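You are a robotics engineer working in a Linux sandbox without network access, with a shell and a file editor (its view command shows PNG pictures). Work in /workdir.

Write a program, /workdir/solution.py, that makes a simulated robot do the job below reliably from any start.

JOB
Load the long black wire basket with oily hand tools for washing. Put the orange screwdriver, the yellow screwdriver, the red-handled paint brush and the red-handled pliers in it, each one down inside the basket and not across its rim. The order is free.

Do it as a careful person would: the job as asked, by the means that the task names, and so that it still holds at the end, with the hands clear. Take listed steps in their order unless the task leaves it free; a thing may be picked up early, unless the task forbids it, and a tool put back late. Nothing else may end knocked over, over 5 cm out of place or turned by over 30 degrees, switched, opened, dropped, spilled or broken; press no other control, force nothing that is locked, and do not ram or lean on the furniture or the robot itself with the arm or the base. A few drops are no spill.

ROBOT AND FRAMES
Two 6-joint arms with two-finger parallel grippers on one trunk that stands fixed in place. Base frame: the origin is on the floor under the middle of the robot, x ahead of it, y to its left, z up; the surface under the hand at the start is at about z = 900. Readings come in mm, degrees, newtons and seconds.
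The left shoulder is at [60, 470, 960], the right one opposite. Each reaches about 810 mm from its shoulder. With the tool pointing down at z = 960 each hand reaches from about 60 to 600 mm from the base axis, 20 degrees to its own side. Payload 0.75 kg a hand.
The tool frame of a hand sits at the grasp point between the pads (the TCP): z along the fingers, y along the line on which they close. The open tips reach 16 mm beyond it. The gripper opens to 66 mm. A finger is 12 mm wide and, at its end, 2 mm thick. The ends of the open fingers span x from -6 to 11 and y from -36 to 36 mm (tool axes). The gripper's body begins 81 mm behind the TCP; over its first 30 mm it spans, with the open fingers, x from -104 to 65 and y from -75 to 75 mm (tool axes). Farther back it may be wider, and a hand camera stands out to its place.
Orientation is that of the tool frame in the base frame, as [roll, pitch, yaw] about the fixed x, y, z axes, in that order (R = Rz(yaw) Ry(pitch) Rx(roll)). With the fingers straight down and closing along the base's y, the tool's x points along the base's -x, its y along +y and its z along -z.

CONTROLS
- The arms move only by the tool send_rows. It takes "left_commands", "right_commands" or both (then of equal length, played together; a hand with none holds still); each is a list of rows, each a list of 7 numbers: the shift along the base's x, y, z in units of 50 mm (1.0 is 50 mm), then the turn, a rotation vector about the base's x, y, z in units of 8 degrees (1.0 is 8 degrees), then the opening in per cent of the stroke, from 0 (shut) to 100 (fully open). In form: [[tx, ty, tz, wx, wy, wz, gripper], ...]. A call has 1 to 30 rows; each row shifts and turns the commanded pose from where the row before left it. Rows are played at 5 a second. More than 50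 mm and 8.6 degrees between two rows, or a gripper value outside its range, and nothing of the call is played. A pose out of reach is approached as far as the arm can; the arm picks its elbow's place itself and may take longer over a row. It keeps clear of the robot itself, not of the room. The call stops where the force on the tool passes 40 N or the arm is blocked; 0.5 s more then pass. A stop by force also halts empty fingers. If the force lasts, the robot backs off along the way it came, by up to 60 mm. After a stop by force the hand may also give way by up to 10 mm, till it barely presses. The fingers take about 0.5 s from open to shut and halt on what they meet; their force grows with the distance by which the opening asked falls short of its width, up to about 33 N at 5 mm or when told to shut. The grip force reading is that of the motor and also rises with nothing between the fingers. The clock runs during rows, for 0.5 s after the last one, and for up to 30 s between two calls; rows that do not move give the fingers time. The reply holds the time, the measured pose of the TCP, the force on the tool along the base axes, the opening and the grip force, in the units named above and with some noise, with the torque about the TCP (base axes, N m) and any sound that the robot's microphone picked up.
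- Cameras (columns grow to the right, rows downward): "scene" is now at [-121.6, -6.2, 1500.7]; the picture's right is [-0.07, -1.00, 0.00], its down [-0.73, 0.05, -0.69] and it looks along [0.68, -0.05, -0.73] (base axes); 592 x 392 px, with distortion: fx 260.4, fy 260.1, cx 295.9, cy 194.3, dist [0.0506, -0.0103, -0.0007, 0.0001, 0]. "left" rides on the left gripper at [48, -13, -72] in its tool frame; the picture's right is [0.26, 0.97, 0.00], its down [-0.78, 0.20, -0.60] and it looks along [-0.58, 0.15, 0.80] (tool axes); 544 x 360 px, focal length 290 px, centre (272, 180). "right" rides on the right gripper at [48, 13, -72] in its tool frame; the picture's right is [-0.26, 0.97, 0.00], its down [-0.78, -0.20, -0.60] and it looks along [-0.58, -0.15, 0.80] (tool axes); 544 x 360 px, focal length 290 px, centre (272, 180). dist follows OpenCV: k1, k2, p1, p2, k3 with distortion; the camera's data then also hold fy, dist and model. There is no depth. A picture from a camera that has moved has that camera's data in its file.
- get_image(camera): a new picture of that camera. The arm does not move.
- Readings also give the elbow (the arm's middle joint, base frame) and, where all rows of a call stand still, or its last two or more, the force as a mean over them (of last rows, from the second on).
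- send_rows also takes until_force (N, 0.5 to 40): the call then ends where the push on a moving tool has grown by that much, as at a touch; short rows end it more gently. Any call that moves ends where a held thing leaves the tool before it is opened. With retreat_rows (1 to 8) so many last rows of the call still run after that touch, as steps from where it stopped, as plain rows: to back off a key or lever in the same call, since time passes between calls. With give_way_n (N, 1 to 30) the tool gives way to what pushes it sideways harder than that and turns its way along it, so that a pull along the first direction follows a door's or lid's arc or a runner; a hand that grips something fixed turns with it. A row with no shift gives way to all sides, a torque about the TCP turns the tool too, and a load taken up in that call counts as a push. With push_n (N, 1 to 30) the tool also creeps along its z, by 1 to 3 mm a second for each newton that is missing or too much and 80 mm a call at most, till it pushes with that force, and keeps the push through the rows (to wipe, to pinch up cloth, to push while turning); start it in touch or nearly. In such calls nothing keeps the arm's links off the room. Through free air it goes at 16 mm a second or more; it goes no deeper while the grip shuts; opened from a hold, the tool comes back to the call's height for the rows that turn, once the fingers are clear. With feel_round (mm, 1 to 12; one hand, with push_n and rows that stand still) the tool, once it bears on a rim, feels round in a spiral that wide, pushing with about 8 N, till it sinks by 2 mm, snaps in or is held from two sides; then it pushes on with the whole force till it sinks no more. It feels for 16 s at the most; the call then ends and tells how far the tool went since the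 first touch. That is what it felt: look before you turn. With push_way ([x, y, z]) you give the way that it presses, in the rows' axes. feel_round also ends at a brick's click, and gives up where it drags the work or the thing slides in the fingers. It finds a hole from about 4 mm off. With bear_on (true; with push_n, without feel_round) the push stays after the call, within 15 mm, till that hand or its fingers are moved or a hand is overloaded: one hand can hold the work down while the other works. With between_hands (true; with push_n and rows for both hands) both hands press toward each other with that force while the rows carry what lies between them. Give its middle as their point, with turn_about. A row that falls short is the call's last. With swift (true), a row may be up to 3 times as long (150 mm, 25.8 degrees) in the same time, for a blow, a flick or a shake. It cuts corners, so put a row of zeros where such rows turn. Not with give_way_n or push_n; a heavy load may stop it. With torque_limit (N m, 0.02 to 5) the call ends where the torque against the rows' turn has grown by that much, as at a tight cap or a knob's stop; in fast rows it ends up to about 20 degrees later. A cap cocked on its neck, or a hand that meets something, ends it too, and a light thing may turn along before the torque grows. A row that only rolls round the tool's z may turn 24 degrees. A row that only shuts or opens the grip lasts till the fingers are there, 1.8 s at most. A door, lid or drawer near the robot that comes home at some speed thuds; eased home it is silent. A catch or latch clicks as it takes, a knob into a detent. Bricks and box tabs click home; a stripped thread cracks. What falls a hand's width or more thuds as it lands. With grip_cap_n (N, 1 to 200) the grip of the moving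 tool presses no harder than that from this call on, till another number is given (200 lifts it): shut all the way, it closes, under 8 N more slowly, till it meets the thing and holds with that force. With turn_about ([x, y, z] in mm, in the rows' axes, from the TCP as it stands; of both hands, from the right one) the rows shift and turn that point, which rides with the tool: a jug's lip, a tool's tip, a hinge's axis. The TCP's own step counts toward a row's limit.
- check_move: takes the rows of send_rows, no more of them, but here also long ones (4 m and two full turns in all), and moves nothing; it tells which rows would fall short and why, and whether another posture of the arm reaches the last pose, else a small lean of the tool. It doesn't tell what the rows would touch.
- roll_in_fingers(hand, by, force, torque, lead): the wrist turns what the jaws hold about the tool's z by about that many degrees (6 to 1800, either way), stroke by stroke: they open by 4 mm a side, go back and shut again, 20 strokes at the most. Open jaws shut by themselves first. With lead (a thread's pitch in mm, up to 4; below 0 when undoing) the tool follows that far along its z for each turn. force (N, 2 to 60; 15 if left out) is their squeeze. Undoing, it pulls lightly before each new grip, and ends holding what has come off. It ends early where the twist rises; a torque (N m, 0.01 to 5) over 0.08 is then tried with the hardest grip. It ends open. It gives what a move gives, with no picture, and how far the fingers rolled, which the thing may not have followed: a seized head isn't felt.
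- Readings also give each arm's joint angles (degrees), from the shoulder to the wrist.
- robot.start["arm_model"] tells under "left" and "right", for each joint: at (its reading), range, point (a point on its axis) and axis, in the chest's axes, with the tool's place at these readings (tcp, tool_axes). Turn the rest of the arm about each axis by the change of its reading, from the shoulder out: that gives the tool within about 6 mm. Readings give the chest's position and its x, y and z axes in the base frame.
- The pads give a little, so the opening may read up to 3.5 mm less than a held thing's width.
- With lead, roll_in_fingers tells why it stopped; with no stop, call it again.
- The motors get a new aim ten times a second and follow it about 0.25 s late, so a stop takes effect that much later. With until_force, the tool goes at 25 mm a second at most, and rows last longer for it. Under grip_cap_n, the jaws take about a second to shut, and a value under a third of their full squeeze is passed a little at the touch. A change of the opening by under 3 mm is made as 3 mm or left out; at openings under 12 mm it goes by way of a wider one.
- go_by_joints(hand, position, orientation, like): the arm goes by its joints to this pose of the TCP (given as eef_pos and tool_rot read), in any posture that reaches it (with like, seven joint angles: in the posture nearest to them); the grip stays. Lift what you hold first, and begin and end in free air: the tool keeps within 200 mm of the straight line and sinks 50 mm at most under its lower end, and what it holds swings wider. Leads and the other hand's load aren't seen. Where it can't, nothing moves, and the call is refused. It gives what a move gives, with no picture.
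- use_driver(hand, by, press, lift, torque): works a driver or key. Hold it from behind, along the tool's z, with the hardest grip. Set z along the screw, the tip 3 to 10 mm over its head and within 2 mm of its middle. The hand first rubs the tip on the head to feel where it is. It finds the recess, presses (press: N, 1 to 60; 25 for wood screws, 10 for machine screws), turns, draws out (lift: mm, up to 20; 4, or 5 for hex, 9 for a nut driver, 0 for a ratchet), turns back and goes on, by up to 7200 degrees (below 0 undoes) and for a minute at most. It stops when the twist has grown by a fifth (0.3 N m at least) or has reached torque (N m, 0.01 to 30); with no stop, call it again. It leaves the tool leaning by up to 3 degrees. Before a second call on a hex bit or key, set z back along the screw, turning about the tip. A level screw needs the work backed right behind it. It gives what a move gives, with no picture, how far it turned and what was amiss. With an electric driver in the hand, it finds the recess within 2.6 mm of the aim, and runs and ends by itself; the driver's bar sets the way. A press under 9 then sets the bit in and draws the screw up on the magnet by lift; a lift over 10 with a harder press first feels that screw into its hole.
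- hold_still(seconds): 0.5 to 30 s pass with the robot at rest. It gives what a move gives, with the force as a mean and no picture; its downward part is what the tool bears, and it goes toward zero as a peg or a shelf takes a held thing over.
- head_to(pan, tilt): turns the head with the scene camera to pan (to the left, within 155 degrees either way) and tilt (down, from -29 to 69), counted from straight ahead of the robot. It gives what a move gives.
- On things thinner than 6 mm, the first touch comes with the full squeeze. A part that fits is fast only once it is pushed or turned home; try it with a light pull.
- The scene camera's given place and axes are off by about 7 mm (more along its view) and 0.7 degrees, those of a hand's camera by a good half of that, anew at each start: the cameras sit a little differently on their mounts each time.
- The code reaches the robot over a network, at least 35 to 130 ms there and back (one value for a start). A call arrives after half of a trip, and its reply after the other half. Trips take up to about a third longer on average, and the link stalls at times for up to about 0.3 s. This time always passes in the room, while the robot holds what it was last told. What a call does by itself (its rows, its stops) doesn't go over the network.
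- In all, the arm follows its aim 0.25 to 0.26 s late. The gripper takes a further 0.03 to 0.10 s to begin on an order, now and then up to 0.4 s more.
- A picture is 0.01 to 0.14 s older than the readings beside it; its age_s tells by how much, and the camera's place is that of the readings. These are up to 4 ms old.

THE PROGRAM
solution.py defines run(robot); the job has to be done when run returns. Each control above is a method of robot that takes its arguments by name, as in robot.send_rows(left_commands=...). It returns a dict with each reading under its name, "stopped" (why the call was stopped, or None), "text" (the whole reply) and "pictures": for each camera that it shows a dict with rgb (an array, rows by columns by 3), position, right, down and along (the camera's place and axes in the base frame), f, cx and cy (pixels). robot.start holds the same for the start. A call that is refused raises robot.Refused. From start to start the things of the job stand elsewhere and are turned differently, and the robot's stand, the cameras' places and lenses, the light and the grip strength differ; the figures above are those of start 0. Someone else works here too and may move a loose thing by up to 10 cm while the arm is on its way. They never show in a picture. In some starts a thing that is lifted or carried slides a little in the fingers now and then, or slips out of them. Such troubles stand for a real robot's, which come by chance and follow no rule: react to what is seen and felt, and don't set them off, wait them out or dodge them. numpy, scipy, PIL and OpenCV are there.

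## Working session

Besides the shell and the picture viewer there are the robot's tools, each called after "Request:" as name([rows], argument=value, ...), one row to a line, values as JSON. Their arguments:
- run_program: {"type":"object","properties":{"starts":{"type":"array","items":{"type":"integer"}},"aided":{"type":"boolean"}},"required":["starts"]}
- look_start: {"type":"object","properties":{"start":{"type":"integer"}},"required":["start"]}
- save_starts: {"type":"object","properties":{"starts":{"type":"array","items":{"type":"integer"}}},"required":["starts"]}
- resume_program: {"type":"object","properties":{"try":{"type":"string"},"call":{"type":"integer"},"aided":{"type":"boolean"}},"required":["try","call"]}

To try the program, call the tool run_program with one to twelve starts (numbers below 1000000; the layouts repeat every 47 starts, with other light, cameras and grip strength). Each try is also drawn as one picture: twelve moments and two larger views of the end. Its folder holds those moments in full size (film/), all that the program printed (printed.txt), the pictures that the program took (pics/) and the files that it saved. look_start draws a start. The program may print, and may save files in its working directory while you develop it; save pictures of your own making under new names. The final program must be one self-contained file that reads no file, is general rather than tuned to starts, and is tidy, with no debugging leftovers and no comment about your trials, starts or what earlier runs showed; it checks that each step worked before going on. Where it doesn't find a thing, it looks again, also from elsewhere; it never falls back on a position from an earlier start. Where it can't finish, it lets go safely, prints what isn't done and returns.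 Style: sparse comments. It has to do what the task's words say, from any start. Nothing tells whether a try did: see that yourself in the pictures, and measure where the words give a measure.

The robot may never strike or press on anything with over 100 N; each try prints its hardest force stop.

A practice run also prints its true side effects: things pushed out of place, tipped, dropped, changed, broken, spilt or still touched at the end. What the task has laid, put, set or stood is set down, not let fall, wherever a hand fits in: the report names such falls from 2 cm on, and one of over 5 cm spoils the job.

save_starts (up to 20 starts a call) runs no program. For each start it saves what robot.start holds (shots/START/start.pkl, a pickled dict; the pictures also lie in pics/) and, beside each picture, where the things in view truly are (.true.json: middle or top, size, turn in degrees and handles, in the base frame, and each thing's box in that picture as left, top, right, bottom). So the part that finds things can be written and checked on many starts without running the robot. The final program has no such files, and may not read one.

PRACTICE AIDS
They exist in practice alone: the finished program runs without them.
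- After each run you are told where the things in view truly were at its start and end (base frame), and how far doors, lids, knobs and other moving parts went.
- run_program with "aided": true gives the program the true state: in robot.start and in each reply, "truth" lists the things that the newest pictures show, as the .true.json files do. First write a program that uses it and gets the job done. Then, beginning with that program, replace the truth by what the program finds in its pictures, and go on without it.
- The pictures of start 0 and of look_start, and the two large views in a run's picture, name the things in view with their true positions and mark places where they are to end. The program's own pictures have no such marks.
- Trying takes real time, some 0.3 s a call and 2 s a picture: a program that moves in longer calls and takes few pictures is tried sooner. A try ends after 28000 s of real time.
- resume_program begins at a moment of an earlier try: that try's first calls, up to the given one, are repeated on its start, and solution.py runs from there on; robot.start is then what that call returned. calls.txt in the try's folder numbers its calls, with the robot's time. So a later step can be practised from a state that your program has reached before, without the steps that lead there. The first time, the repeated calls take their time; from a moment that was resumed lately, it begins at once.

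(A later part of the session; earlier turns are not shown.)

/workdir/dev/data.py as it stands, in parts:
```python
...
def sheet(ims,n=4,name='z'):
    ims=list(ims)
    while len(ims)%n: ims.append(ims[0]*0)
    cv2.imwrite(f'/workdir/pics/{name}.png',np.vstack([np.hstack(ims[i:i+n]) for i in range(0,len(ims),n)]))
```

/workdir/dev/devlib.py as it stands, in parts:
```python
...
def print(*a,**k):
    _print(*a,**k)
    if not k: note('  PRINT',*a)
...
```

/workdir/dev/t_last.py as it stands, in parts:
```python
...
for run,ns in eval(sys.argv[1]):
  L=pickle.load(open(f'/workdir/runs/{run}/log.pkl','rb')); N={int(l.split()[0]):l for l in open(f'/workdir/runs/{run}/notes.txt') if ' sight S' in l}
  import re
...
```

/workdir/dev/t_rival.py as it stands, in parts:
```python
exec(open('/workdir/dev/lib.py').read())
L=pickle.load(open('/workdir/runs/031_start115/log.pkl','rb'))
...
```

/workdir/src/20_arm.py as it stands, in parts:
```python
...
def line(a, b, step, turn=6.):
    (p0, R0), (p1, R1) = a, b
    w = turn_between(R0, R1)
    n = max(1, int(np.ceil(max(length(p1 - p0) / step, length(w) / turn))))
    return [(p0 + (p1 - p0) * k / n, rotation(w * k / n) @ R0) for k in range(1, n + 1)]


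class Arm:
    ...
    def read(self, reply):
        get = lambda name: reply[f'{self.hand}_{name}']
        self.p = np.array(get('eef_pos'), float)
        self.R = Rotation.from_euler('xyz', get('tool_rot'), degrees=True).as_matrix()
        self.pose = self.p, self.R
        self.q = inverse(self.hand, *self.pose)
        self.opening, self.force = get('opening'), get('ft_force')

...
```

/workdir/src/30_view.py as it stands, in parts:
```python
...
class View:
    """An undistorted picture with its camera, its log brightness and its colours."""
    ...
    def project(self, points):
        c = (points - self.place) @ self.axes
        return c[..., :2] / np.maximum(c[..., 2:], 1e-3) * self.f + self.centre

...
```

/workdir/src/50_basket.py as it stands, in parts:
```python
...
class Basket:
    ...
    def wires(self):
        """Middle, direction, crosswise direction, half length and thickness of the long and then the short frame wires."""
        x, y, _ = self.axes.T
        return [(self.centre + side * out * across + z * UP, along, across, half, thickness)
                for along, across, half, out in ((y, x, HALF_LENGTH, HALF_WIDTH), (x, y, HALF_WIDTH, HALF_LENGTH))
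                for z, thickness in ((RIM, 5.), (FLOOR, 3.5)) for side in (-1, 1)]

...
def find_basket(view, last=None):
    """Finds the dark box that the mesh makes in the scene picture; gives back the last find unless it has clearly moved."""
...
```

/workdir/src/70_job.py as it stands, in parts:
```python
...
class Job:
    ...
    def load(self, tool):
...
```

Request:
run_program(starts=[95,97,98,99,100,101,102,103,104,105,107,153], aided=true)

```text
start 95: the program ran to its end; ended at 1062 s after 753 calls; force stops 3, the hardest at 40 N; side effects: funnel was pushed out of place; picture: runs/032_start95/film.png
truly, at the start (base frame, mm): orange screwdriver middle [337.0, -116.0, 920.0], turned -95.0 degrees; mesh basket top [454.0, -58.0, 905.0], turned -94.0 degrees; yellow screwdriver middle [331.0, -480.0, 913.0], turned 92.0 degrees; paint brush middle [390.0, 245.0, 908.0], turned -154.0 degrees; ring pliers middle [566.0, -434.0, 906.0], turned -21.0 degrees; mesh basket middle [454.0, -58.0, 972.0], turned -94.0 degrees; hex key middle [454.0, -484.0, 902.0], turned -175.0 degrees
truly, at the end (base frame, mm): orange screwdriver middle [465.0, -104.0, 918.0], turned 83.0 degrees; mesh basket top [456.0, -58.0, 905.0], turned -93.0 degrees; paint brush middle [453.0, -56.0, 940.0], turned 96.0 degrees; shift solenoid middle [522.0, -710.0, 1011.0], turned -158.0 degrees; hex key middle [454.0, -484.0, 902.0], turned -175.0 degrees; shift solenoid middle [536.0, -742.0, 1011.0], turned -158.0 degrees; clutch drum middle [471.0, -809.0, 940.0], turned -90.0 degrees; valve body middle [504.0, -825.0, 1010.0], turned -158.0 degrees; shift solenoid middle [546.0, -770.0, 1011.0], turned -158.0 degrees; shift solenoid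 middle [556.0, -801.0, 1011.0], turned -158.0 degrees
truly, parts that move: pliers handle turns from 0 (shut) to 24 (open) degrees: -0 at the start, -0 to 5.5 on the way, 5.5 at the end; tester on key slides from 0 (shut) to 2 (open) mm: -0 at the start, -0 to -0 on the way, -0 at the end; test key slides from 0 (shut) to 2 (open) mm: -0 at the start, -0 to -0 on the way, -0 at the end; bath start key slides from 0 (shut) to 2 (open) mm: -0 at the start, -0 to -0 on the way, -0 at the end; pump hub bush slides from 0 (shut) to 15 (open) mm: 0 at the start, 0 to 0 on the way, 0 at the end; bath heat key slides from 0 (shut) to 2 (open) mm: -0 at the start, -0 to -0 on the way, -0 at the end; probe arm turns from -9 (shut) to 106 (open) degrees: 106 at the start, 106 to 106 on the way, 106 at the end
orange screwdriver: stopped in row 1 (right hand): the held thing left the tool; the commanded pose is now the measured one
orange screwdriver: the hand has not got to where it was sent
paint brush: stopped in row 9 (left hand): the held thing left the tool; the commanded pose is now the measured one
paint brush: stopped in row 6 (left hand): the held thing left the tool; the commanded pose is now the measured one
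paint brush: the fingers shut to 0 mm
paint brush: the fingers shut to 0 mm
paint brush: the fingers shut to 39 mm
paint brush: the fingers shut to 0 mm
paint brush: stopped in row 1 (left hand): the force on the tool passed its limit at 40 N (the readings are from after the stop); the commanded pose is now the measured one
yellow screwdriver: stopped in row 1 (right hand): the force on the tool passed its limit at 40 N (the readings are from after the stop); the commanded pose is now the measured one
paint brush: the fingers shut to 0 mm
All four tools are in the basket.

start 97: the program ran to its end; ended at 433 s after 268 calls; force stops 0; side effects: none; picture: runs/032_start97/film.png
truly, at the start (base frame, mm): orange screwdriver middle [298.0, -55.0, 920.0], turned 84.0 degrees; mesh basket top [429.0, -108.0, 905.0], turned 92.0 degrees; yellow screwdriver middle [258.0, -339.0, 913.0], turned -96.0 degrees; paint brush middle [374.0, 211.0, 908.0], turned -168.0 degrees; ring pliers middle [540.0, -503.0, 906.0], turned 105.0 degrees; mesh basket middle [429.0, -108.0, 972.0], turned 92.0 degrees; hex key middle [404.0, -434.0, 902.0], turned -175.0 degrees; funnel middle [580.0, 240.0, 962.0], turned -90.0 degrees; pliers handle middle [541.0, -453.0, 906.0], turned to -0.0 degrees (shut 0.0, open 24.0)
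truly, at the end (base frame, mm): orange screwdriver middle [423.0, -103.0, 921.0], turned 102.0 degrees; yellow screwdriver middle [420.0, -148.0, 938.0], turned 99.0 degrees; paint brush middle [450.0, -41.0, 912.0], turned 97.0 degrees; ring pliers middle [428.0, -48.0, 925.0], turned -19.0 degrees; shift solenoid middle [472.0, -660.0, 1011.0], turned -158.0 degrees; shift solenoid middle [486.0, -692.0, 1011.0], turned -158.0 degrees; valve body middle [454.0, -775.0, 1010.0], turned -158.0 degrees; shift solenoid middle [496.0, -720.0, 1011.0], turned -158.0 degrees; clutch drum middle [421.0, -759.0, 940.0], turned -90.0 degrees; hex key middle [404.0, -434.0, 902.0], turned -175.0 degrees; shift solenoid middle [506.0, -751.0, 1011.0], turned -158.0 degrees; shift solenoid middle [518.0, -782.0, 1011.0], turned -158.0 degrees
truly, parts that move: pliers handle turns from 0 (shut) to 24 (open) degrees: -0 at the start, -0 to 5.2 on the way, 5.2 at the end; bath heat key slides from 0 (shut) to 2 (open) mm: -0 at the start, -0 to -0 on the way, -0 at the end; bath start key slides from 0 (shut) to 2 (open) mm: -0 at the start, -0 to -0 on the way, -0 at the end; pump hub bush slides from 0 (shut) to 15 (open) mm: 0 at the start, 0 to 0 on the way, 0 at the end; test key slides from 0 (shut) to 2 (open) mm: -0 at the start, -0 to -0 on the way, -0 at the end; tester on key slides from 0 (shut) to 2 (open) mm: -0 at the start, -0 to -0 on the way, -0 at the end
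All four tools are in the basket.

start 98: the program ran to its end; ended at 532 s after 344 calls; force stops 2, the hardest at 40 N; side effects: none; picture: runs/032_start98/film.png
truly, at the start (base frame, mm): orange screwdriver middle [295.0, -10.0, 920.0], turned -106.0 degrees; yellow screwdriver middle [289.0, -371.0, 913.0], turned 62.0 degrees; paint brush middle [388.0, 382.0, 908.0], turned 80.0 degrees; ring pliers middle [632.0, -418.0, 906.0], turned 161.0 degrees; shift solenoid middle [472.0, -610.0, 1011.0], turned -158.0 degrees; hex key middle [404.0, -384.0, 902.0], turned -175.0 degrees; shift solenoid middle [486.0, -642.0, 1011.0], turned -158.0 degrees; shift solenoid middle [496.0, -670.0, 1011.0], turned -158.0 degrees; valve body middle [454.0, -725.0, 1010.0], turned -158.0 degrees; shift solenoid middle [506.0, -701.0, 1011.0], turned -158.0 degrees; clutch drum middle [421.0, -709.0, 940.0], turned -90.0 degrees; shift solenoid middle [518.0, -732.0, 1011.0], turned -158.0 degrees; pliers handle middle [591.0, -391.0, 906.0], turned to -0.0 degrees (shut 0.0, open 24.0); funnel middle [580.0, 290.0, 962.0], turned -90.0 degrees
truly, at the end (base frame, mm): orange screwdriver middle [424.0, -54.0, 921.0], turned -107.0 degrees; mesh basket top [428.0, -78.0, 905.0], turned 89.0 degrees; yellow screwdriver middle [469.0, -86.0, 914.0], turned 85.0 degrees; paint brush middle [398.0, -134.0, 927.0], turned 85.0 degrees; ring pliers middle [436.0, -97.0, 928.0], turned -22.0 degrees; shift solenoid middle [472.0, -610.0, 1011.0], turned -158.0 degrees; shift solenoid middle [486.0, -642.0, 1011.0], turned -158.0 degrees; valve body middle [454.0, -725.0, 1010.0], turned -158.0 degrees; clutch drum middle [421.0, -709.0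, 940.0], turned -90.0 degrees; shift solenoid middle [496.0, -670.0, 1011.0], turned -158.0 degrees; shift solenoid middle [506.0, -701.0, 1011.0], turned -158.0 degrees; shift solenoid middle [518.0, -732.0, 1011.0], turned -158.0 degrees; hex key middle [404.0, -384.0, 902.0], turned -175.0 degrees; shift solenoid middle [536.0, -788.0, 1011.0], turned -158.0 degrees
truly, parts that move: pliers handle turns from 0 (shut) to 24 (open) degrees: -0 at the start, -0 to 10.2 on the way, 10.2 at the end; tester on key slides from 0 (shut) to 2 (open) mm: -0 at the start, -0 to -0 on the way, -0 at the end; test key slides from 0 (shut) to 2 (open) mm: -0 at the start, -0 to -0 on the way, -0 at the end; bath heat key slides from 0 (shut) to 2 (open) mm: -0 at the start, -0 to -0 on the way, -0 at the end; bath start key slides from 0 (shut) to 2 (open) mm: -0 at the start, -0 to -0 on the way, -0 at the end; pump hub bush slides from 0 (shut) to 15 (open) mm: 0 at the start, 0 to 0 on the way, 0 at the end
yellow screwdriver: stopped in row 1 (right hand): the force on the tool passed its limit at 40 N (the readings are from after the stop); the commanded pose is now the measured one
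All four tools are in the basket.

start 99: the program ran to its end; ended at 442 s after 304 calls; force stops 4, the hardest at 40 N; side effects: none; picture: runs/032_start99/film.png
truly, at the start (base frame, mm): orange screwdriver middle [349.0, -16.0, 920.0], turned 86.0 degrees; yellow screwdriver middle [295.0, -336.0, 913.0], turned -56.0 degrees; paint brush middle [290.0, 251.0, 908.0], turned 96.0 degrees; ring pliers middle [551.0, -470.0, 906.0], turned -2.0 degrees; mesh basket middle [444.0, -85.0, 972.0], turned -91.0 degrees; hex key middle [404.0, -484.0, 902.0], turned -175.0 degrees; pump hub bush middle [600.0, 690.0, 945.0], slid to 0.0 (shut 0.0, open 15.0); pump hub middle [600.0, 690.0, 920.0], turned -90.0 degrees; funnel middle [580.0, 190.0, 962.0], turned -90.0 degrees
truly, at the end (base frame, mm): orange screwdriver middle [476.0, -115.0, 924.0], turned 85.0 degrees; yellow screwdriver middle [406.0, -138.0, 916.0], turned 95.0 degrees; paint brush middle [443.0, -59.0, 912.0], turned 82.0 degrees; ring pliers middle [438.0, -51.0, 928.0], turned -18.0 degrees; shift solenoid middle [472.0, -710.0, 1011.0], turned -158.0 degrees; hex key middle [404.0, -484.0, 902.0], turned -175.0 degrees; shift solenoid middle [486.0, -742.0, 1011.0], turned -158.0 degrees; shift solenoid middle [496.0, -770.0, 1011.0], turned -158.0 degrees; clutch drum middle [421.0, -809.0, 940.0], turned -90.0 degrees; valve body middle [454.0, -825.0, 1010.0], turned -158.0 degrees; shift solenoid middle [506.0, -801.0, 1011.0], turned -158.0 degrees; shift solenoid middle [518.0, -832.0, 1011.0], turned -158.0 degrees
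truly, parts that move: pump hub bush slides from 0 (shut) to 15 (open) mm: 0 at the start, 0 to 0 on the way, 0 at the end; pliers handle turns from 0 (shut) to 24 (open) degrees: -0 at the start, -0 to 3.5 on the way, 3.1 at the end; bath heat key slides from 0 (shut) to 2 (open) mm: -0 at the start, -0 to -0 on the way, -0 at the end; tester on key slides from 0 (shut) to 2 (open) mm: -0 at the start, -0 to -0 on the way, -0 at the end; test key slides from 0 (shut) to 2 (open) mm: -0 at the start, -0 to -0 on the way, -0 at the end; sun gear bush slides from 0 (shut) to 15 (open) mm: 0 at the start, 0 to 0 on the way, 0 at the end
All four tools are in the basket.

start 100: the program ran to its end; ended at 421 s after 284 calls; force stops 0; side effects: none; picture: runs/032_start100/film.png
truly, at the start (base frame, mm): orange screwdriver middle [319.0, -34.0, 920.0], turned 99.0 degrees; mesh basket top [495.0, -80.0, 905.0], turned -90.0 degrees; yellow screwdriver middle [414.0, -249.0, 913.0], turned 93.0 degrees; paint brush middle [477.0, 294.0, 908.0], turned 97.0 degrees; ring pliers middle [605.0, -465.0, 906.0], turned -3.0 degrees; hex key middle [454.0, -434.0, 902.0], turned -175.0 degrees; mesh basket middle [495.0, -80.0, 972.0], turned -90.0 degrees
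truly, at the end (base frame, mm): orange screwdriver middle [474.0, -47.0, 924.0], turned 85.0 degrees; mesh basket top [495.0, -80.0, 905.0], turned -90.0 degrees; yellow screwdriver middle [498.0, -90.0, 924.0], turned 85.0 degrees; paint brush middle [518.0, -78.0, 912.0], turned 96.0 degrees; ring pliers middle [518.0, -81.0, 930.0], turned 175.0 degrees; shift solenoid middle [522.0, -660.0, 1011.0], turned -158.0 degrees; shift solenoid middle [536.0, -692.0, 1011.0], turned -158.0 degrees; clutch drum middle [471.0, -759.0, 940.0], turned -90.0 degrees; valve body middle [504.0, -775.0, 1010.0], turned -158.0 degrees; shift solenoid middle [546.0, -720.0, 1011.0], turned -158.0 degrees; shift solenoid middle [556.0, -751.0, 1011.0], turned -158.0 degrees
truly, parts that move: pliers handle turns from 0 (shut) to 24 (open) degrees: -0 at the start, -0 to 9.5 on the way, 5 at the end; bath heat key slides from 0 (shut) to 2 (open) mm: -0 at the start, -0 to -0 on the way, -0 at the end; bath start key slides from 0 (shut) to 2 (open) mm: -0 at the start, -0 to -0 on the way, -0 at the end; pump hub bush slides from 0 (shut) to 15 (open) mm: 0 at the start, 0 to 0 on the way, 0 at the end; test key slides from 0 (shut) to 2 (open) mm: -0 at the start, -0 to -0 on the way, -0 at the end; tester on key slides from 0 (shut) to 2 (open) mm: -0 at the start, -0 to -0 on the way, -0 at the end
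yellow screwdriver: it is no longer under the hand
All four tools are in the basket.

start 101: the program ran to its end; ended at 484 s after 324 calls; force stops 0; side effects: none; picture: runs/032_start101/film.png
truly, at the start (base frame, mm): orange screwdriver middle [268.0, -74.0, 920.0], turned 87.0 degrees; mesh basket top [428.0, -118.0, 905.0], turned 95.0 degrees; yellow screwdriver middle [296.0, -331.0, 913.0], turned -68.0 degrees; paint brush middle [352.0, 324.0, 908.0], turned -55.0 degrees; ring pliers middle [629.0, -523.0, 906.0], turned 91.0 degrees; mesh basket middle [428.0, -118.0, 972.0], turned 95.0 degrees; hex key middle [404.0, -434.0, 902.0], turned -175.0 degrees; funnel middle [580.0, 240.0, 962.0], turned -90.0 degrees
truly, at the end (base frame, mm): orange screwdriver middle [400.0, -115.0, 924.0], turned 102.0 degrees; mesh basket top [428.0, -118.0, 905.0], turned 95.0 degrees; yellow screwdriver middle [425.0, -126.0, 923.0], turned 108.0 degrees; paint brush middle [442.0, -56.0, 916.0], turned -84.0 degrees; ring pliers middle [418.0, -110.0, 935.0], turned -12.0 degrees; shift solenoid middle [472.0, -660.0, 1011.0], turned -158.0 degrees; shift solenoid middle [486.0, -692.0, 1011.0], turned -158.0 degrees; valve body middle [454.0, -775.0, 1010.0], turned -158.0 degrees; clutch drum middle [421.0, -759.0, 940.0], turned -90.0 degrees; shift solenoid middle [496.0, -720.0, 1011.0], turned -158.0 degrees; hex key middle [404.0, -434.0, 902.0], turned -175.0 degrees; shift solenoid middle [506.0, -751.0, 1011.0], turned -158.0 degrees; shift solenoid middle [518.0, -782.0, 1011.0], turned -158.0 degrees
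truly, parts that move: pliers handle turns from 0 (shut) to 24 (open) degrees: -0 at the start, -0 to 3.6 on the way, 2.7 at the end; bath heat key slides from 0 (shut) to 2 (open) mm: -0 at the start, -0 to -0 on the way, -0 at the end; bath start key slides from 0 (shut) to 2 (open) mm: -0 at the start, -0 to -0 on the way, -0 at the end; pump hub bush slides from 0 (shut) to 15 (open) mm: 0 at the start, 0 to 0 on the way, 0 at the end; test key slides from 0 (shut) to 2 (open) mm: -0 at the start, -0 to -0 on the way, -0 at the end; tester on key slides from 0 (shut) to 2 (open) mm: -0 at the start, -0 to -0 on the way, -0 at the end
paint brush: it is no longer under the hand
All four tools are in the basket.

start 102: the program ran to its end; ended at 507 s after 331 calls; force stops 0; side effects: none; picture: runs/032_start102/film.png
truly, at the start (base frame, mm): orange screwdriver middle [332.0, 1.0, 920.0], turned 73.0 degrees; yellow screwdriver middle [379.0, -364.0, 913.0], turned 90.0 degrees; paint brush middle [441.0, 384.0, 908.0], turned -85.0 degrees; ring pliers middle [673.0, -400.0, 906.0], turned 132.0 degrees; shift solenoid middle [522.0, -610.0, 1011.0], turned -158.0 degrees; hex key middle [454.0, -384.0, 902.0], turned -175.0 degrees; shift solenoid middle [536.0, -642.0, 1011.0], turned -158.0 degrees; shift solenoid middle [546.0, -670.0, 1011.0], turned -158.0 degrees; clutch drum middle [471.0, -709.0, 940.0], turned -90.0 degrees; valve body middle [504.0, -725.0, 1010.0], turned -158.0 degrees; shift solenoid middle [556.0, -701.0, 1011.0], turned -158.0 degrees; shift solenoid middle [568.0, -732.0, 1011.0], turned -158.0 degrees; funnel middle [630.0, 290.0, 962.0], turned -90.0 degrees; pliers handle middle [651.0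, -356.0, 906.0], turned to -0.0 degrees (shut 0.0, open 24.0)
truly, at the end (base frame, mm): orange screwdriver middle [488.0, -83.0, 921.0], turned 85.0 degrees; mesh basket top [477.0, -52.0, 905.0], turned -89.0 degrees; yellow screwdriver middle [458.0, 23.0, 931.0], turned -106.0 degrees; paint brush middle [484.0, -43.0, 928.0], turned 107.0 degrees; ring pliers middle [459.0, -89.0, 931.0], turned -14.0 degrees; shift solenoid middle [522.0, -610.0, 1011.0], turned -158.0 degrees; clutch drum middle [471.0, -709.0, 940.0], turned -90.0 degrees; valve body middle [504.0, -725.0, 1010.0], turned -158.0 degrees; shift solenoid middle [536.0, -642.0, 1011.0], turned -158.0 degrees; shift solenoid middle [546.0, -670.0, 1011.0], turned -158.0 degrees; shift solenoid middle [556.0, -701.0, 1011.0], turned -158.0 degrees; shift solenoid middle [568.0, -732.0, 1011.0], turned -158.0 degrees
truly, parts that move: pliers handle turns from 0 (shut) to 24 (open) degrees: -0 at the start, -0 to 1.5 on the way, 1.5 at the end; tester on key slides from 0 (shut) to 2 (open) mm: -0 at the start, -0 to -0 on the way, -0 at the end; test key slides from 0 (shut) to 2 (open) mm: -0 at the start, -0 to -0 on the way, -0 at the end; pump hub bush slides from 0 (shut) to 15 (open) mm: 0 at the start, 0 to 0 on the way, 0 at the end
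yellow screwdriver: it is no longer under the hand
yellow screwdriver: stopped in row 8 (right hand): the held thing left the tool; the commanded pose is now the measured one
All four tools are in the basket.

start 103: the program ran to its end; ended at 435 s after 287 calls; force stops 0; side effects: none; picture: runs/032_start103/film.png
truly, at the start (base frame, mm): orange screwdriver middle [303.0, -64.0, 920.0], turned 61.0 degrees; yellow screwdriver middle [294.0, -367.0, 913.0], turned 136.0 degrees; paint brush middle [332.0, 254.0, 908.0], turned -151.0 degrees; ring pliers middle [585.0, -564.0, 906.0], turned 34.0 degrees; hex key middle [404.0, -484.0, 902.0], turned -175.0 degrees; mesh basket middle [445.0, -130.0, 972.0], turned -90.0 degrees; pump hub bush middle [600.0, 690.0, 945.0], slid to 0.0 (shut 0.0, open 15.0); pump hub middle [600.0, 690.0, 920.0], turned -90.0 degrees; funnel middle [580.0, 190.0, 962.0], turned -90.0 degrees
truly, at the end (base frame, mm): orange screwdriver middle [429.0, -125.0, 923.0], turned 100.0 degrees; mesh basket top [442.0, -130.0, 905.0], turned -88.0 degrees; yellow screwdriver middle [402.0, -136.0, 914.0], turned 94.0 degrees; paint brush middle [457.0, -106.0, 912.0], turned 101.0 degrees; ring pliers middle [468.0, -140.0, 929.0], turned -177.0 degrees; shift solenoid middle [472.0, -710.0, 1011.0], turned -158.0 degrees; hex key middle [404.0, -484.0, 902.0], turned -175.0 degrees; shift solenoid middle [486.0, -742.0, 1011.0], turned -158.0 degrees; shift solenoid middle [496.0, -770.0, 1011.0], turned -158.0 degrees; clutch drum middle [421.0, -809.0, 940.0], turned -90.0 degrees; valve body middle [454.0, -825.0, 1010.0], turned -158.0 degrees; shift solenoid middle [506.0, -801.0, 1011.0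], turned -158.0 degrees; shift solenoid middle [518.0, -832.0, 1011.0], turned -158.0 degrees
truly, parts that move: pump hub bush slides from 0 (shut) to 15 (open) mm: 0 at the start, 0 to 0 on the way, 0 at the end; pliers handle turns from 0 (shut) to 24 (open) degrees: -0 at the start, -0 to 4.5 on the way, 4.5 at the end; bath start key slides from 0 (shut) to 2 (open) mm: -0 at the start, -0 to -0 on the way, -0 at the end; bath heat key slides from 0 (shut) to 2 (open) mm: -0 at the start, -0 to -0 on the way, -0 at the end; sun gear bush slides from 0 (shut) to 15 (open) mm: 0 at the start, 0 to 0 on the way, 0 at the end; test key slides from 0 (shut) to 2 (open) mm: -0 at the start, -0 to -0 on the way, -0 at the end; tester on key slides from 0 (shut) to 2 (open) mm: -0 at the start, -0 to -0 on the way, -0 at the end
paint brush: it is no longer under the hand
All four tools are in the basket.

start 104: the program ran to its end; ended at 416 s after 282 calls; force stops 2, the hardest at 40 N; side effects: none; picture: runs/032_start104/film.png
truly, at the start (base frame, mm): orange screwdriver middle [410.0, 64.0, 920.0], turned 88.0 degrees; mesh basket top [495.0, -30.0, 905.0], turned -90.0 degrees; yellow screwdriver middle [347.0, -289.0, 913.0], turned -50.0 degrees; paint brush middle [454.0, 371.0, 908.0], turned -78.0 degrees; ring pliers middle [666.0, -416.0, 906.0], turned -154.0 degrees; shift solenoid middle [522.0, -610.0, 1011.0], turned -158.0 degrees; hex key middle [454.0, -384.0, 902.0], turned -175.0 degrees; shift solenoid middle [536.0, -642.0, 1011.0], turned -158.0 degrees; shift solenoid middle [546.0, -670.0, 1011.0], turned -158.0 degrees; clutch drum middle [471.0, -709.0, 940.0], turned -90.0 degrees; valve body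 middle [504.0, -725.0, 1010.0], turned -158.0 degrees; shift solenoid middle [556.0, -701.0, 1011.0], turned -158.0 degrees; shift solenoid middle [568.0, -732.0, 1011.0], turned -158.0 degrees; pliers handle middle [617.0, -425.0, 906.0], turned to -0.0 degrees (shut 0.0, open 24.0); funnel middle [630.0, 290.0, 962.0], turned -90.0 degrees
truly, at the end (base frame, mm): orange screwdriver middle [493.0, -29.0, 921.0], turned 100.0 degrees; mesh basket top [506.0, -26.0, 905.0], turned -90.0 degrees; yellow screwdriver middle [545.0, -101.0, 948.0], turned 87.0 degrees; paint brush middle [517.0, 13.0, 913.0], turned 101.0 degrees; ring pliers middle [531.0, -15.0, 925.0], turned -178.0 degrees; shift solenoid middle [522.0, -610.0, 1011.0], turned -158.0 degrees; valve body middle [504.0, -725.0, 1010.0], turned -158.0 degrees; clutch drum middle [471.0, -709.0, 940.0], turned -90.0 degrees; shift solenoid middle [536.0, -642.0, 1011.0], turned -158.0 degrees; shift solenoid middle [546.0, -670.0, 1011.0], turned -158.0 degrees; shift solenoid middle [556.0, -701.0, 1011.0], turned -158.0 degrees; shift solenoid middle [568.0, -732.0, 1011.0], turned -158.0 degrees
truly, parts that move: pliers handle turns from 0 (shut) to 24 (open) degrees: -0 at the start, -0 to 6 on the way, 6 at the end; tester on key slides from 0 (shut) to 2 (open) mm: -0 at the start, -0 to -0 on the way, -0 at the end; test key slides from 0 (shut) to 2 (open) mm: -0 at the start, -0 to -0 on the way, -0 at the end; pump hub bush slides from 0 (shut) to 15 (open) mm: 0 at the start, 0 to 0 on the way, 0 at the end
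All four tools are in the basket.

start 105: the program ran to its end; ended at 561 s after 356 calls; force stops 0; side effects: none; picture: runs/032_start105/film.png
truly, at the start (base frame, mm): orange screwdriver middle [274.0, -35.0, 920.0], turned -101.0 degrees; yellow screwdriver middle [305.0, -294.0, 913.0], turned -124.0 degrees; paint brush middle [358.0, 292.0, 908.0], turned 92.0 degrees; ring pliers middle [611.0, -451.0, 906.0], turned -103.0 degrees; hex key middle [404.0, -434.0, 902.0], turned -175.0 degrees; shift solenoid middle [472.0, -660.0, 1011.0], turned -158.0 degrees; shift solenoid middle [486.0, -692.0, 1011.0], turned -158.0 degrees; shift solenoid middle [496.0, -720.0, 1011.0], turned -158.0 degrees; shift solenoid middle [506.0, -751.0, 1011.0], turned -158.0 degrees; pliers handle middle [588.0, -494.0, 906.0], turned to -0.0 degrees (shut 0.0, open 24.0); valve body middle [454.0, -775.0, 1010.0], turned -158.0 degrees; clutch drum middle [421.0, -759.0, 940.0], turned -90.0 degrees; shift solenoid middle [518.0, -782.0, 1011.0], turned -158.0 degrees; funnel middle [580.0, 240.0, 962.0], turned -90.0 degrees
truly, at the end (base frame, mm): orange screwdriver middle [423.0, -49.0, 924.0], turned 95.0 degrees; yellow screwdriver middle [485.0, -218.0, 1000.0], turned -87.0 degrees; paint brush middle [466.0, -79.0, 912.0], turned 96.0 degrees; ring pliers middle [475.0, -71.0, 940.0], turned -12.0 degrees; shift solenoid middle [472.0, -660.0, 1011.0], turned -158.0 degrees; shift solenoid middle [486.0, -692.0, 1011.0], turned -158.0 degrees; valve body middle [454.0, -775.0, 1010.0], turned -158.0 degrees; shift solenoid middle [496.0, -720.0, 1011.0], turned -158.0 degrees; clutch drum middle [421.0, -759.0, 940.0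], turned -90.0 degrees; hex key middle [404.0, -434.0, 902.0], turned -175.0 degrees; shift solenoid middle [506.0, -751.0, 1011.0], turned -158.0 degrees; shift solenoid middle [518.0, -782.0, 1011.0], turned -158.0 degrees; shift solenoid middle [536.0, -838.0, 1011.0], turned -158.0 degrees
truly, parts that move: pliers handle turns from 0 (shut) to 24 (open) degrees: -0 at the start, -0 to 10.4 on the way, 10.4 at the end; tester on key slides from 0 (shut) to 2 (open) mm: -0 at the start, -0 to -0 on the way, -0 at the end; test key slides from 0 (shut) to 2 (open) mm: -0 at the start, -0 to -0 on the way, -0 at the end; pump hub bush slides from 0 (shut) to 15 (open) mm: 0 at the start, 0 to 0 on the way, 0 at the end
pliers: stopped in row 15 (right hand): the held thing left the tool; the commanded pose is now the measured one
pliers: it was not seen from above
All four tools are in the basket.

start 107: the program ran to its end; ended at 1579 s after 757 calls; force stops 1, the hardest at 40 N; side effects: none; picture: runs/032_start107/film.png
truly, at the start (base frame, mm): orange screwdriver middle [389.0, -15.0, 920.0], turned -84.0 degrees; yellow screwdriver middle [334.0, -347.0, 913.0], turned 97.0 degrees; paint brush middle [462.0, 262.0, 908.0], turned 57.0 degrees; ring pliers middle [539.0, -525.0, 906.0], turned -77.0 degrees; hex key middle [454.0, -434.0, 902.0], turned -175.0 degrees; shift solenoid middle [522.0, -660.0, 1011.0], turned -158.0 degrees; pliers handle middle [538.0, -575.0, 906.0], turned to -0.0 degrees (shut 0.0, open 24.0); shift solenoid middle [546.0, -720.0, 1011.0], turned -158.0 degrees; clutch drum middle [471.0, -759.0, 940.0], turned -90.0 degrees; valve body middle [504.0, -775.0, 1010.0], turned -158.0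 degrees; shift solenoid middle [556.0, -751.0, 1011.0], turned -158.0 degrees; shift solenoid middle [568.0, -782.0, 1011.0], turned -158.0 degrees
truly, at the end (base frame, mm): orange screwdriver middle [381.0, -15.0, 920.0], turned -93.0 degrees; mesh basket top [473.0, -78.0, 907.0], turned -89.0 degrees; yellow screwdriver middle [514.0, -95.0, 913.0], turned 85.0 degrees; paint brush middle [349.0, -74.0, 923.0], turned -110.0 degrees; ring pliers middle [475.0, -123.0, 912.0], turned 163.0 degrees; shift solenoid middle [522.0, -660.0, 1011.0], turned -158.0 degrees; shift solenoid middle [536.0, -692.0, 1011.0], turned -158.0 degrees; hex key middle [454.0, -434.0, 902.0], turned -175.0 degrees; clutch drum middle [471.0, -759.0, 940.0], turned -90.0 degrees; valve body middle [504.0, -775.0, 1010.0], turned -158.0 degrees; shift solenoid middle [546.0, -720.0, 1011.0], turned -158.0 degrees; shift solenoid middle [556.0, -751.0, 1011.0], turned -158.0 degrees
truly, parts that move: pliers handle turns from 0 (shut) to 24 (open) degrees: -0 at the start, -0 to 8.7 on the way, 6.3 at the end; tester on key slides from 0 (shut) to 2 (open) mm: -0 at the start, -0 to -0 on the way, -0 at the end; test key slides from 0 (shut) to 2 (open) mm: -0 at the start, -0 to -0 on the way, -0 at the end
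orange screwdriver: it was not seen from above
orange screwdriver: it was not found
orange screwdriver: it was not found
orange screwdriver: it was not seen from above
orange screwdriver: it was not found
orange screwdriver: stopped in row 4 (left hand): the force on the tool passed its limit at 40 N (the readings are from after the stop); the commanded pose is now the measured one
orange screwdriver: it was not found
orange screwdriver: it was not found
orange screwdriver: it was not seen from above
orange screwdriver: it was not seen from above
orange screwdriver: it is no longer under the hand
orange screwdriver: it was not seen from above
orange screwdriver: it was not seen from above
orange screwdriver: it was not seen from above
orange screwdriver: it is no longer under the hand
paint brush: it was not seen from above
paint brush: it is no longer under the hand
paint brush: it is no longer under the hand
paint brush: it was seen in a new place each time
paint brush: it was seen in a new place each time
paint brush: it was seen in a new place each time
paint brush: it was not seen from above
Not in the basket: orange screwdriver, paint brush

start 153: the program ran to its end; ended at 541 s after 336 calls; force stops 0; side effects: none; picture: runs/032_start153/film.png
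truly, at the start (base frame, mm): orange screwdriver middle [292.0, 17.0, 920.0], turned -60.0 degrees; yellow screwdriver middle [351.0, -386.0, 913.0], turned 85.0 degrees; paint brush middle [325.0, 400.0, 908.0], turned 120.0 degrees; ring pliers middle [762.0, -379.0, 906.0], turned 73.0 degrees; shift solenoid middle [472.0, -610.0, 1011.0], turned -158.0 degrees; hex key middle [404.0, -384.0, 902.0], turned -175.0 degrees; shift solenoid middle [486.0, -642.0, 1011.0], turned -158.0 degrees; shift solenoid middle [496.0, -670.0, 1011.0], turned -158.0 degrees; valve body middle [454.0, -725.0, 1010.0], turned -158.0 degrees; shift solenoid middle [506.0, -701.0, 1011.0], turned -158.0 degrees; clutch drum middle [421.0, -709.0, 940.0], turned -90.0 degrees; shift solenoid middle [518.0, -732.0, 1011.0], turned -158.0 degrees; funnel middle [580.0, 290.0, 962.0], turned -90.0 degrees; shift solenoid middle [536.0, -788.0, 1011.0], turned -158.0 degrees
truly, at the end (base frame, mm): orange screwdriver middle [467.0, -4.0, 917.0], turned 78.0 degrees; mesh basket top [445.0, -30.0, 905.0], turned -90.0 degrees; yellow screwdriver middle [411.0, 42.0, 911.0], turned -92.0 degrees; paint brush middle [468.0, 35.0, 930.0], turned 96.0 degrees; ring pliers middle [426.0, 34.0, 928.0], turned -11.0 degrees; shift solenoid middle [472.0, -610.0, 1011.0], turned -158.0 degrees; shift solenoid middle [486.0, -642.0, 1011.0], turned -158.0 degrees; valve body middle [454.0, -725.0, 1010.0], turned -158.0 degrees; clutch drum middle [421.0, -709.0, 940.0], turned -90.0 degrees; shift solenoid middle [496.0, -670.0, 1011.0], turned -158.0 degrees; shift solenoid middle [506.0, -701.0, 1011.0], turned -158.0 degrees; shift solenoid middle [518.0, -732.0, 1011.0], turned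 -158.0 degrees; shift solenoid middle [536.0, -788.0, 1011.0], turned -158.0 degrees
truly, parts that move: tester on key slides from 0 (shut) to 2 (open) mm: -0 at the start, -0 to -0 on the way, -0 at the end; test key slides from 0 (shut) to 2 (open) mm: -0 at the start, -0 to -0 on the way, -0 at the end; pliers handle turns from 0 (shut) to 24 (open) degrees: -0 at the start, -0 to 8 on the way, 0.9 at the end; pump hub bush slides from 0 (shut) to 15 (open) mm: 0 at the start, 0 to 0 on the way, 0 at the end; probe arm turns from -9 (shut) to 106 (open) degrees: 106 at the start, 106 to 106 on the way, 106 at the end
All four tools are in the basket.
```

```bash
cd /workdir; head -60 runs/032_start107/notes.txt | cut -c1-190 | grep -v "on_rim -"
```

```text
  3 BASKET B([434. -62.] 15.9 0.37) None
  7   16s fit_to_basket [-12.4   8.7  -3.5  -4.3   2.5   3.2] [13.7 29.5 18.6 11.6  0.   0.   0.   9.6] 
  7   16s inspect  B([434. -62.] 15.9 0.37) offset [0. 0. 0.] contents [3896, 1189, 0, 1258]
 13   33s fit_to_basket [15.6 -3.3 -3.5  2.3  0.5 -2.4] [34.4 59.2  0.   0.  22.4  0.   0.   0. ] 
 13   33s inspect  B([434. -62.] 15.9 0.37) offset [0. 0. 0.] contents [2349, 608, 0, 643]
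 16   44s locate S([364.  17. 917.] -87 seen 0.23 m 0.61 f 0.08 st 0 sc 0.26) orange screwdriver T([389.0, -15.0, 920.0] yaw -84 tilt 3 z [896.0, 944.0])
 16   44s plan_pick H(right ora t-33 l30 -) S([364.  17. 917.] -87 seen 0.23 m 0.61 f 0.08 st 0 sc 0.26)
 21   55s sight S([374.  93. 917.] 101 seen 0.64 m 0.51 f 0.38 st 0 sc 0.59) 
 21   55s plan_pick H(left ora t33 l30 +) S([356.  78. 917.] 101 seen 0.64 m 0.51 f 0.38 st 0 sc 0.59)
 27   71s sight - 
  PRINT orange screwdriver: it was not seen from above
 33   88s fit_to_basket [-15.4 -14.3  -2.7  -2.5   1.1   1.3] [ 6.2 18.1 24.3  0.   7.   0.   0.  11.1] 
 33   88s inspect  B([434. -62.] 15.9 0.37) offset [0. 0. 0.] contents [4044, 1140, 0, 1203]
 54  145s search - 
  PRINT orange screwdriver: it was not found
 60  162s fit_to_basket [-8.6 -3.5  0.6 -2.3  3.4  2.9] [ 0.  23.5 13.6 11.3  6.8  0.   0.   0. ] 
 60  162s inspect  B([434. -62.] 15.9 0.37) offset [0. 0. 0.] contents [3960, 1156, 0, 1223]
 81  219s search - 
  PRINT orange screwdriver: it was not found
 83  226s locate S([364.  17. 917.] -87 seen 0.23 m 0.58 f 0.08 st 0 sc 0.26) orange screwdriver T([389.0, -15.0, 920.0] yaw -84 tilt 3 z [896.0, 944.0])
 83  226s plan_pick H(right ora t-33 l30 -) S([364.  17. 917.] -87 seen 0.23 m 0.58 f 0.08 st 0 sc 0.26)
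 88  236s sight S([373.  93. 917.] 102 seen 0.68 m 0.53 f 0.44 st 0 sc 0.67) 
 88  236s plan_pick H(left ora t33 l30 +) S([356.  78. 917.] 102 seen 0.68 m 0.53 f 0.44 st 0 sc 0.67)
 94  253s sight - 
  PRINT orange screwdriver: it was not seen from above
100  270s fit_to_basket [-8.1  6.5 -3.   0.8  4.   7.7] [18.1 42.7 14.7 12.6  0.  16.7  0.   9.8] 
100  270s inspect  B([434. -62.] 15.9 0.37) offset [0. 0. 0.] contents [4051, 1169, 0, 1233]
121  326s search - 
  PRINT orange screwdriver: it was not found
123  333s locate S([362.  18. 917.] -90 seen 0.26 m 0.59 f 0.09 st 0 sc 0.21) orange screwdriver T([389.0, -15.0, 920.0] yaw -84 tilt 3 z [896.0, 944.0])
123  333s plan_pick H(right ora t-33 l30 -) S([362.  18. 917.] -90 seen 0.26 m 0.59 f 0.09 st 0 sc 0.21)
128  344s sight S([373.  93. 917.] 100 seen 0.69 m 0.49 f 0.46 st 0 sc 0.66) 
128  344s plan_pick H(left ora t33 l30 +) S([357.  79. 917.] 100 seen 0.69 m 0.49 f 0.46 st 0 sc 0.66)
134  362s sight S([402.   7. 917.] -85 seen 1.00 m 0.47 f 0.58 st 0 sc 0.90) 
134  362s plan_pick H(left ora t-11 l0 +) S([402.   7. 917.] -85 seen 1.00 m 0.47 f 0.58 st 0 sc 0.90)
139  374s sight S([392.  23. 917.] -83 seen 0.89 m 0.88 f 0.78 st 0 sc 1.37) 
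145  380s sight S([388.  25. 915.] -83 seen 1.00 m 0.85 f 0.79 st 1 sc 1.41) 
150  384s sight S([388.  20. 915.] -83 seen 0.91 m 0.81 f 0.74 st 0 sc 1.28) 
   STOP call 151 stopped in row 4 (left hand):  at 40 N  [([391.3, 30.1, 968.6], [-3.7, 5.0, -2.8], 545)]
  PRINT orange screwdriver: stopped in row 4 (left hand): the force on the tool passed its limit at 40 N (the readings are from after the stop); the commanded pose is now the measured one
159  407s fit_to_basket [-7.3  1.1 -8.3 -3.3  3.9  0.7] [ 0.  19.  19.4 11.2  0.   0.   0.  10. ] 
159  407s inspect  B([434. -62.] 15.9 0.37) offset [0. 0. 0.] contents [3978, 1151, 0, 1213]
180  463s search - 
  PRINT orange screwdriver: it was not found
186  480s fit_to_basket [ -8.8 -19.6  -1.3  -2.2   3.    0.7] [ 0.  18.7 18.3 11.5  9.7  0.   9.  10.2] 
186  480s inspect  B([434. -62.] 15.9 0.37) offset [0. 0. 0.] contents [3899, 1151, 0, 1224]
207  536s search - 
  PRINT orange screwdriver: it was not found
209  543s locate S([430. 234. 909.] 57 seen 1.00 m 0.86 f 0.71 st 0 sc 1.41) paint brush T([462.0, 262.0, 908.0] yaw 57 tilt 0 z [900.0, 917.0])
209  543s plan_pick H(left pai t11 l0 -) S([430. 234. 909.] 57 seen 1.00 m 0.86 f 0.71 st 0 sc 1.41)
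213  552s sight S([448. 239. 915.] 58 seen 1.00 m 0.96 f 0.81 st 4 sc 1.58) 
219  558s sight S([446. 235. 916.] 58 seen 0.65 m 0.98 f 0.74 st 0 sc 1.40) 
221  560s sight S([446. 234. 913.] 57 seen 0.60 m 0.98 f 0.70 st 1 sc 1.30) 
223  562s sight S([445. 233. 912.] 57 seen 0.62 m 1.00 f 0.72 st 0 sc 1.30) 
235  572s touch_down - p[449. 238. 918.] op 44.5 g2 F[4.4, -4.6, 11.1] exp 921
```

View /workdir/runs/032_start107/pics/000_scene.png

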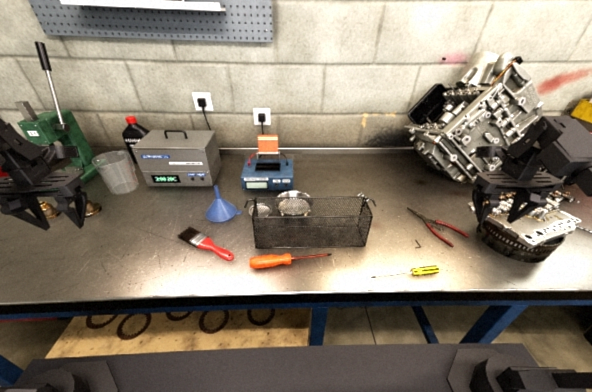

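```bash
cd /workdir && ls shots | tr '\n' ' '; cat dev/common.py | head -20; cat dev/data.py | head -50; ls dev
```

```text
0 1 10 11 12 13 14 15 16 17 18 19 2 20 21 22 23 24 25 26 27 28 29 3 30 31 32 33 34 35 4 5 6 7 8 9 import cv2,numpy as np,pickle,json
def load(s): return pickle.load(open(f'/workdir/shots/{s}/start.pkl','rb'))
def truth(s):
    T={}
    for c in ['scene','left','right']:
        for t in json.load(open(f'/workdir/shots/{s}/pics/000_{c}.true.json'))['things']:
            T.setdefault(t['name'],t)
    return T
def KD(p):
    K=np.array([[p['f'],0,p['cx']],[0,p.get('fy',p['f']),p['cy']],[0,0,1.]])
    return K,np.array(p.get('dist',np.zeros(5)),float)
def Rof(p): return np.array([p['right'],p['down'],p['along']],float)
def ray(p,uv):
    K,D=KD(p); uv=np.asarray(uv,float).reshape(-1,1,2)
    n=cv2.undistortPoints(uv,K,D).reshape(-1,2)
    return np.c_[n,np.ones(len(n))]@Rof(p)
def onz(p,uv,z):
    r=ray(p,uv); o=np.array(p['position'])
    return o+r*((z-o[2])/r[:,2])[:,None]
def proj(p,X):
import pickle,glob,numpy as np,cv2
def pics(run):
    for f in sorted(glob.glob(f'/workdir/runs/{run}_*/log.pkl')):
        s=int(f.split('start')[1].split('/')[0])
        for e in pickle.load(open(f,'rb')):
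            if e[0]=='pic': yield (s,)+e[1:]
def sheet(ims,n=4,name='z'):
    ims=list(ims)
    while len(ims)%n: ims.append(ims[0]*0)
    cv2.imwrite(f'/workdir/pics/{name}.png',np.vstack([np.hstack(ims[i:i+n]) for i in range(0,len(ims),n)]))
brief.sh
common.py
data.py
devlib.py
e_close.py
e_collect.py
e_margin.py
e_pliers.py
e_short.py
e_slip.py
e_tilt.py
ed.py
fit_finger.py
held.pkl
jerr.py
kin.py
lib.py
logsheet.py
mk_held.py
ortho.py
probe_lib.py
rect.py
res.pkl
show.py
t_busy.py
t_carve.py
t_centre.py
t_clutter.py
t_desync.py
t_drop.py
t_drop2.py
t_end.py
t_fit.py
t_hand.py
t_held.py
t_held2.py
t_last.py
t_leads.py
t_look.py
t_moved.py
t_near.py
t_opts.py
t_paint.py
t_path.py
t_plan.py
t_rect.py
t_relay.py
t_rival.py
t_scene.py
t_speck.py
t_stand.py
t_swing.py
t_tmpl.py
t_tools.py
tab2.py
vis.py
```

```bash
cd /workdir && cat > dev/t_b107.py <<'E'
exec(open('/workdir/dev/lib.py').read())
ims=[]
for run,true in (('032_start107',(495,-80,0)),('031_start118',(495,-30,0)),('031_start112',(545,20,0))):
    e=[e for e in pickle.load(open(f'/workdir/runs/{run}/log.pkl','rb')) if e['kind']=='scene'][0]
    v=View(e['pic']); v.free=e['free'].astype(np.float32)
    b=find_basket(v); print(run,b)
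    im=np.exp(v.light)-25; im=np.repeat(im[...,None],3,2).clip(0,255).astype(np.uint8); k=5
    im=cv2.resize(im,None,fx=k,fy=k,interpolation=cv2.INTER_CUBIC)
    raw=im.copy()
    for B,col in ((b,(0,0,255)),(Basket(np.array([*true[:2],0.]),true[2]),(0,255,0))):
        for mid,al,ac,half,th in B.wires():
            uv=(v.project(mid+np.outer([-half,half],al))+.5)*k
            cv2.line(im,tuple(uv[0].astype(int)),tuple(uv[1].astype(int)),col,1,cv2.LINE_AA)
    c=(v.project(np.array([*true[:2],950.]))*k).astype(int)
    ims+=[x[c[1]-230:c[1]+250,c[0]-400:c[0]+400] for x in (raw,im)]
sheet(ims,2)
E
python3 dev/t_b107.py
```

```text
032_start107 Basket(centre=array([434. , -61.5,   0. ]), yaw=np.float64(15.9), score=np.float32(0.3727668))
031_start118 Basket(centre=array([491. , -30.5,   0. ]), yaw=np.float64(-9.45), score=np.float32(0.41795382))
031_start112 Basket(centre=array([556.5,  18.5,   0. ]), yaw=np.float64(1.5), score=np.float32(0.4491369))
```

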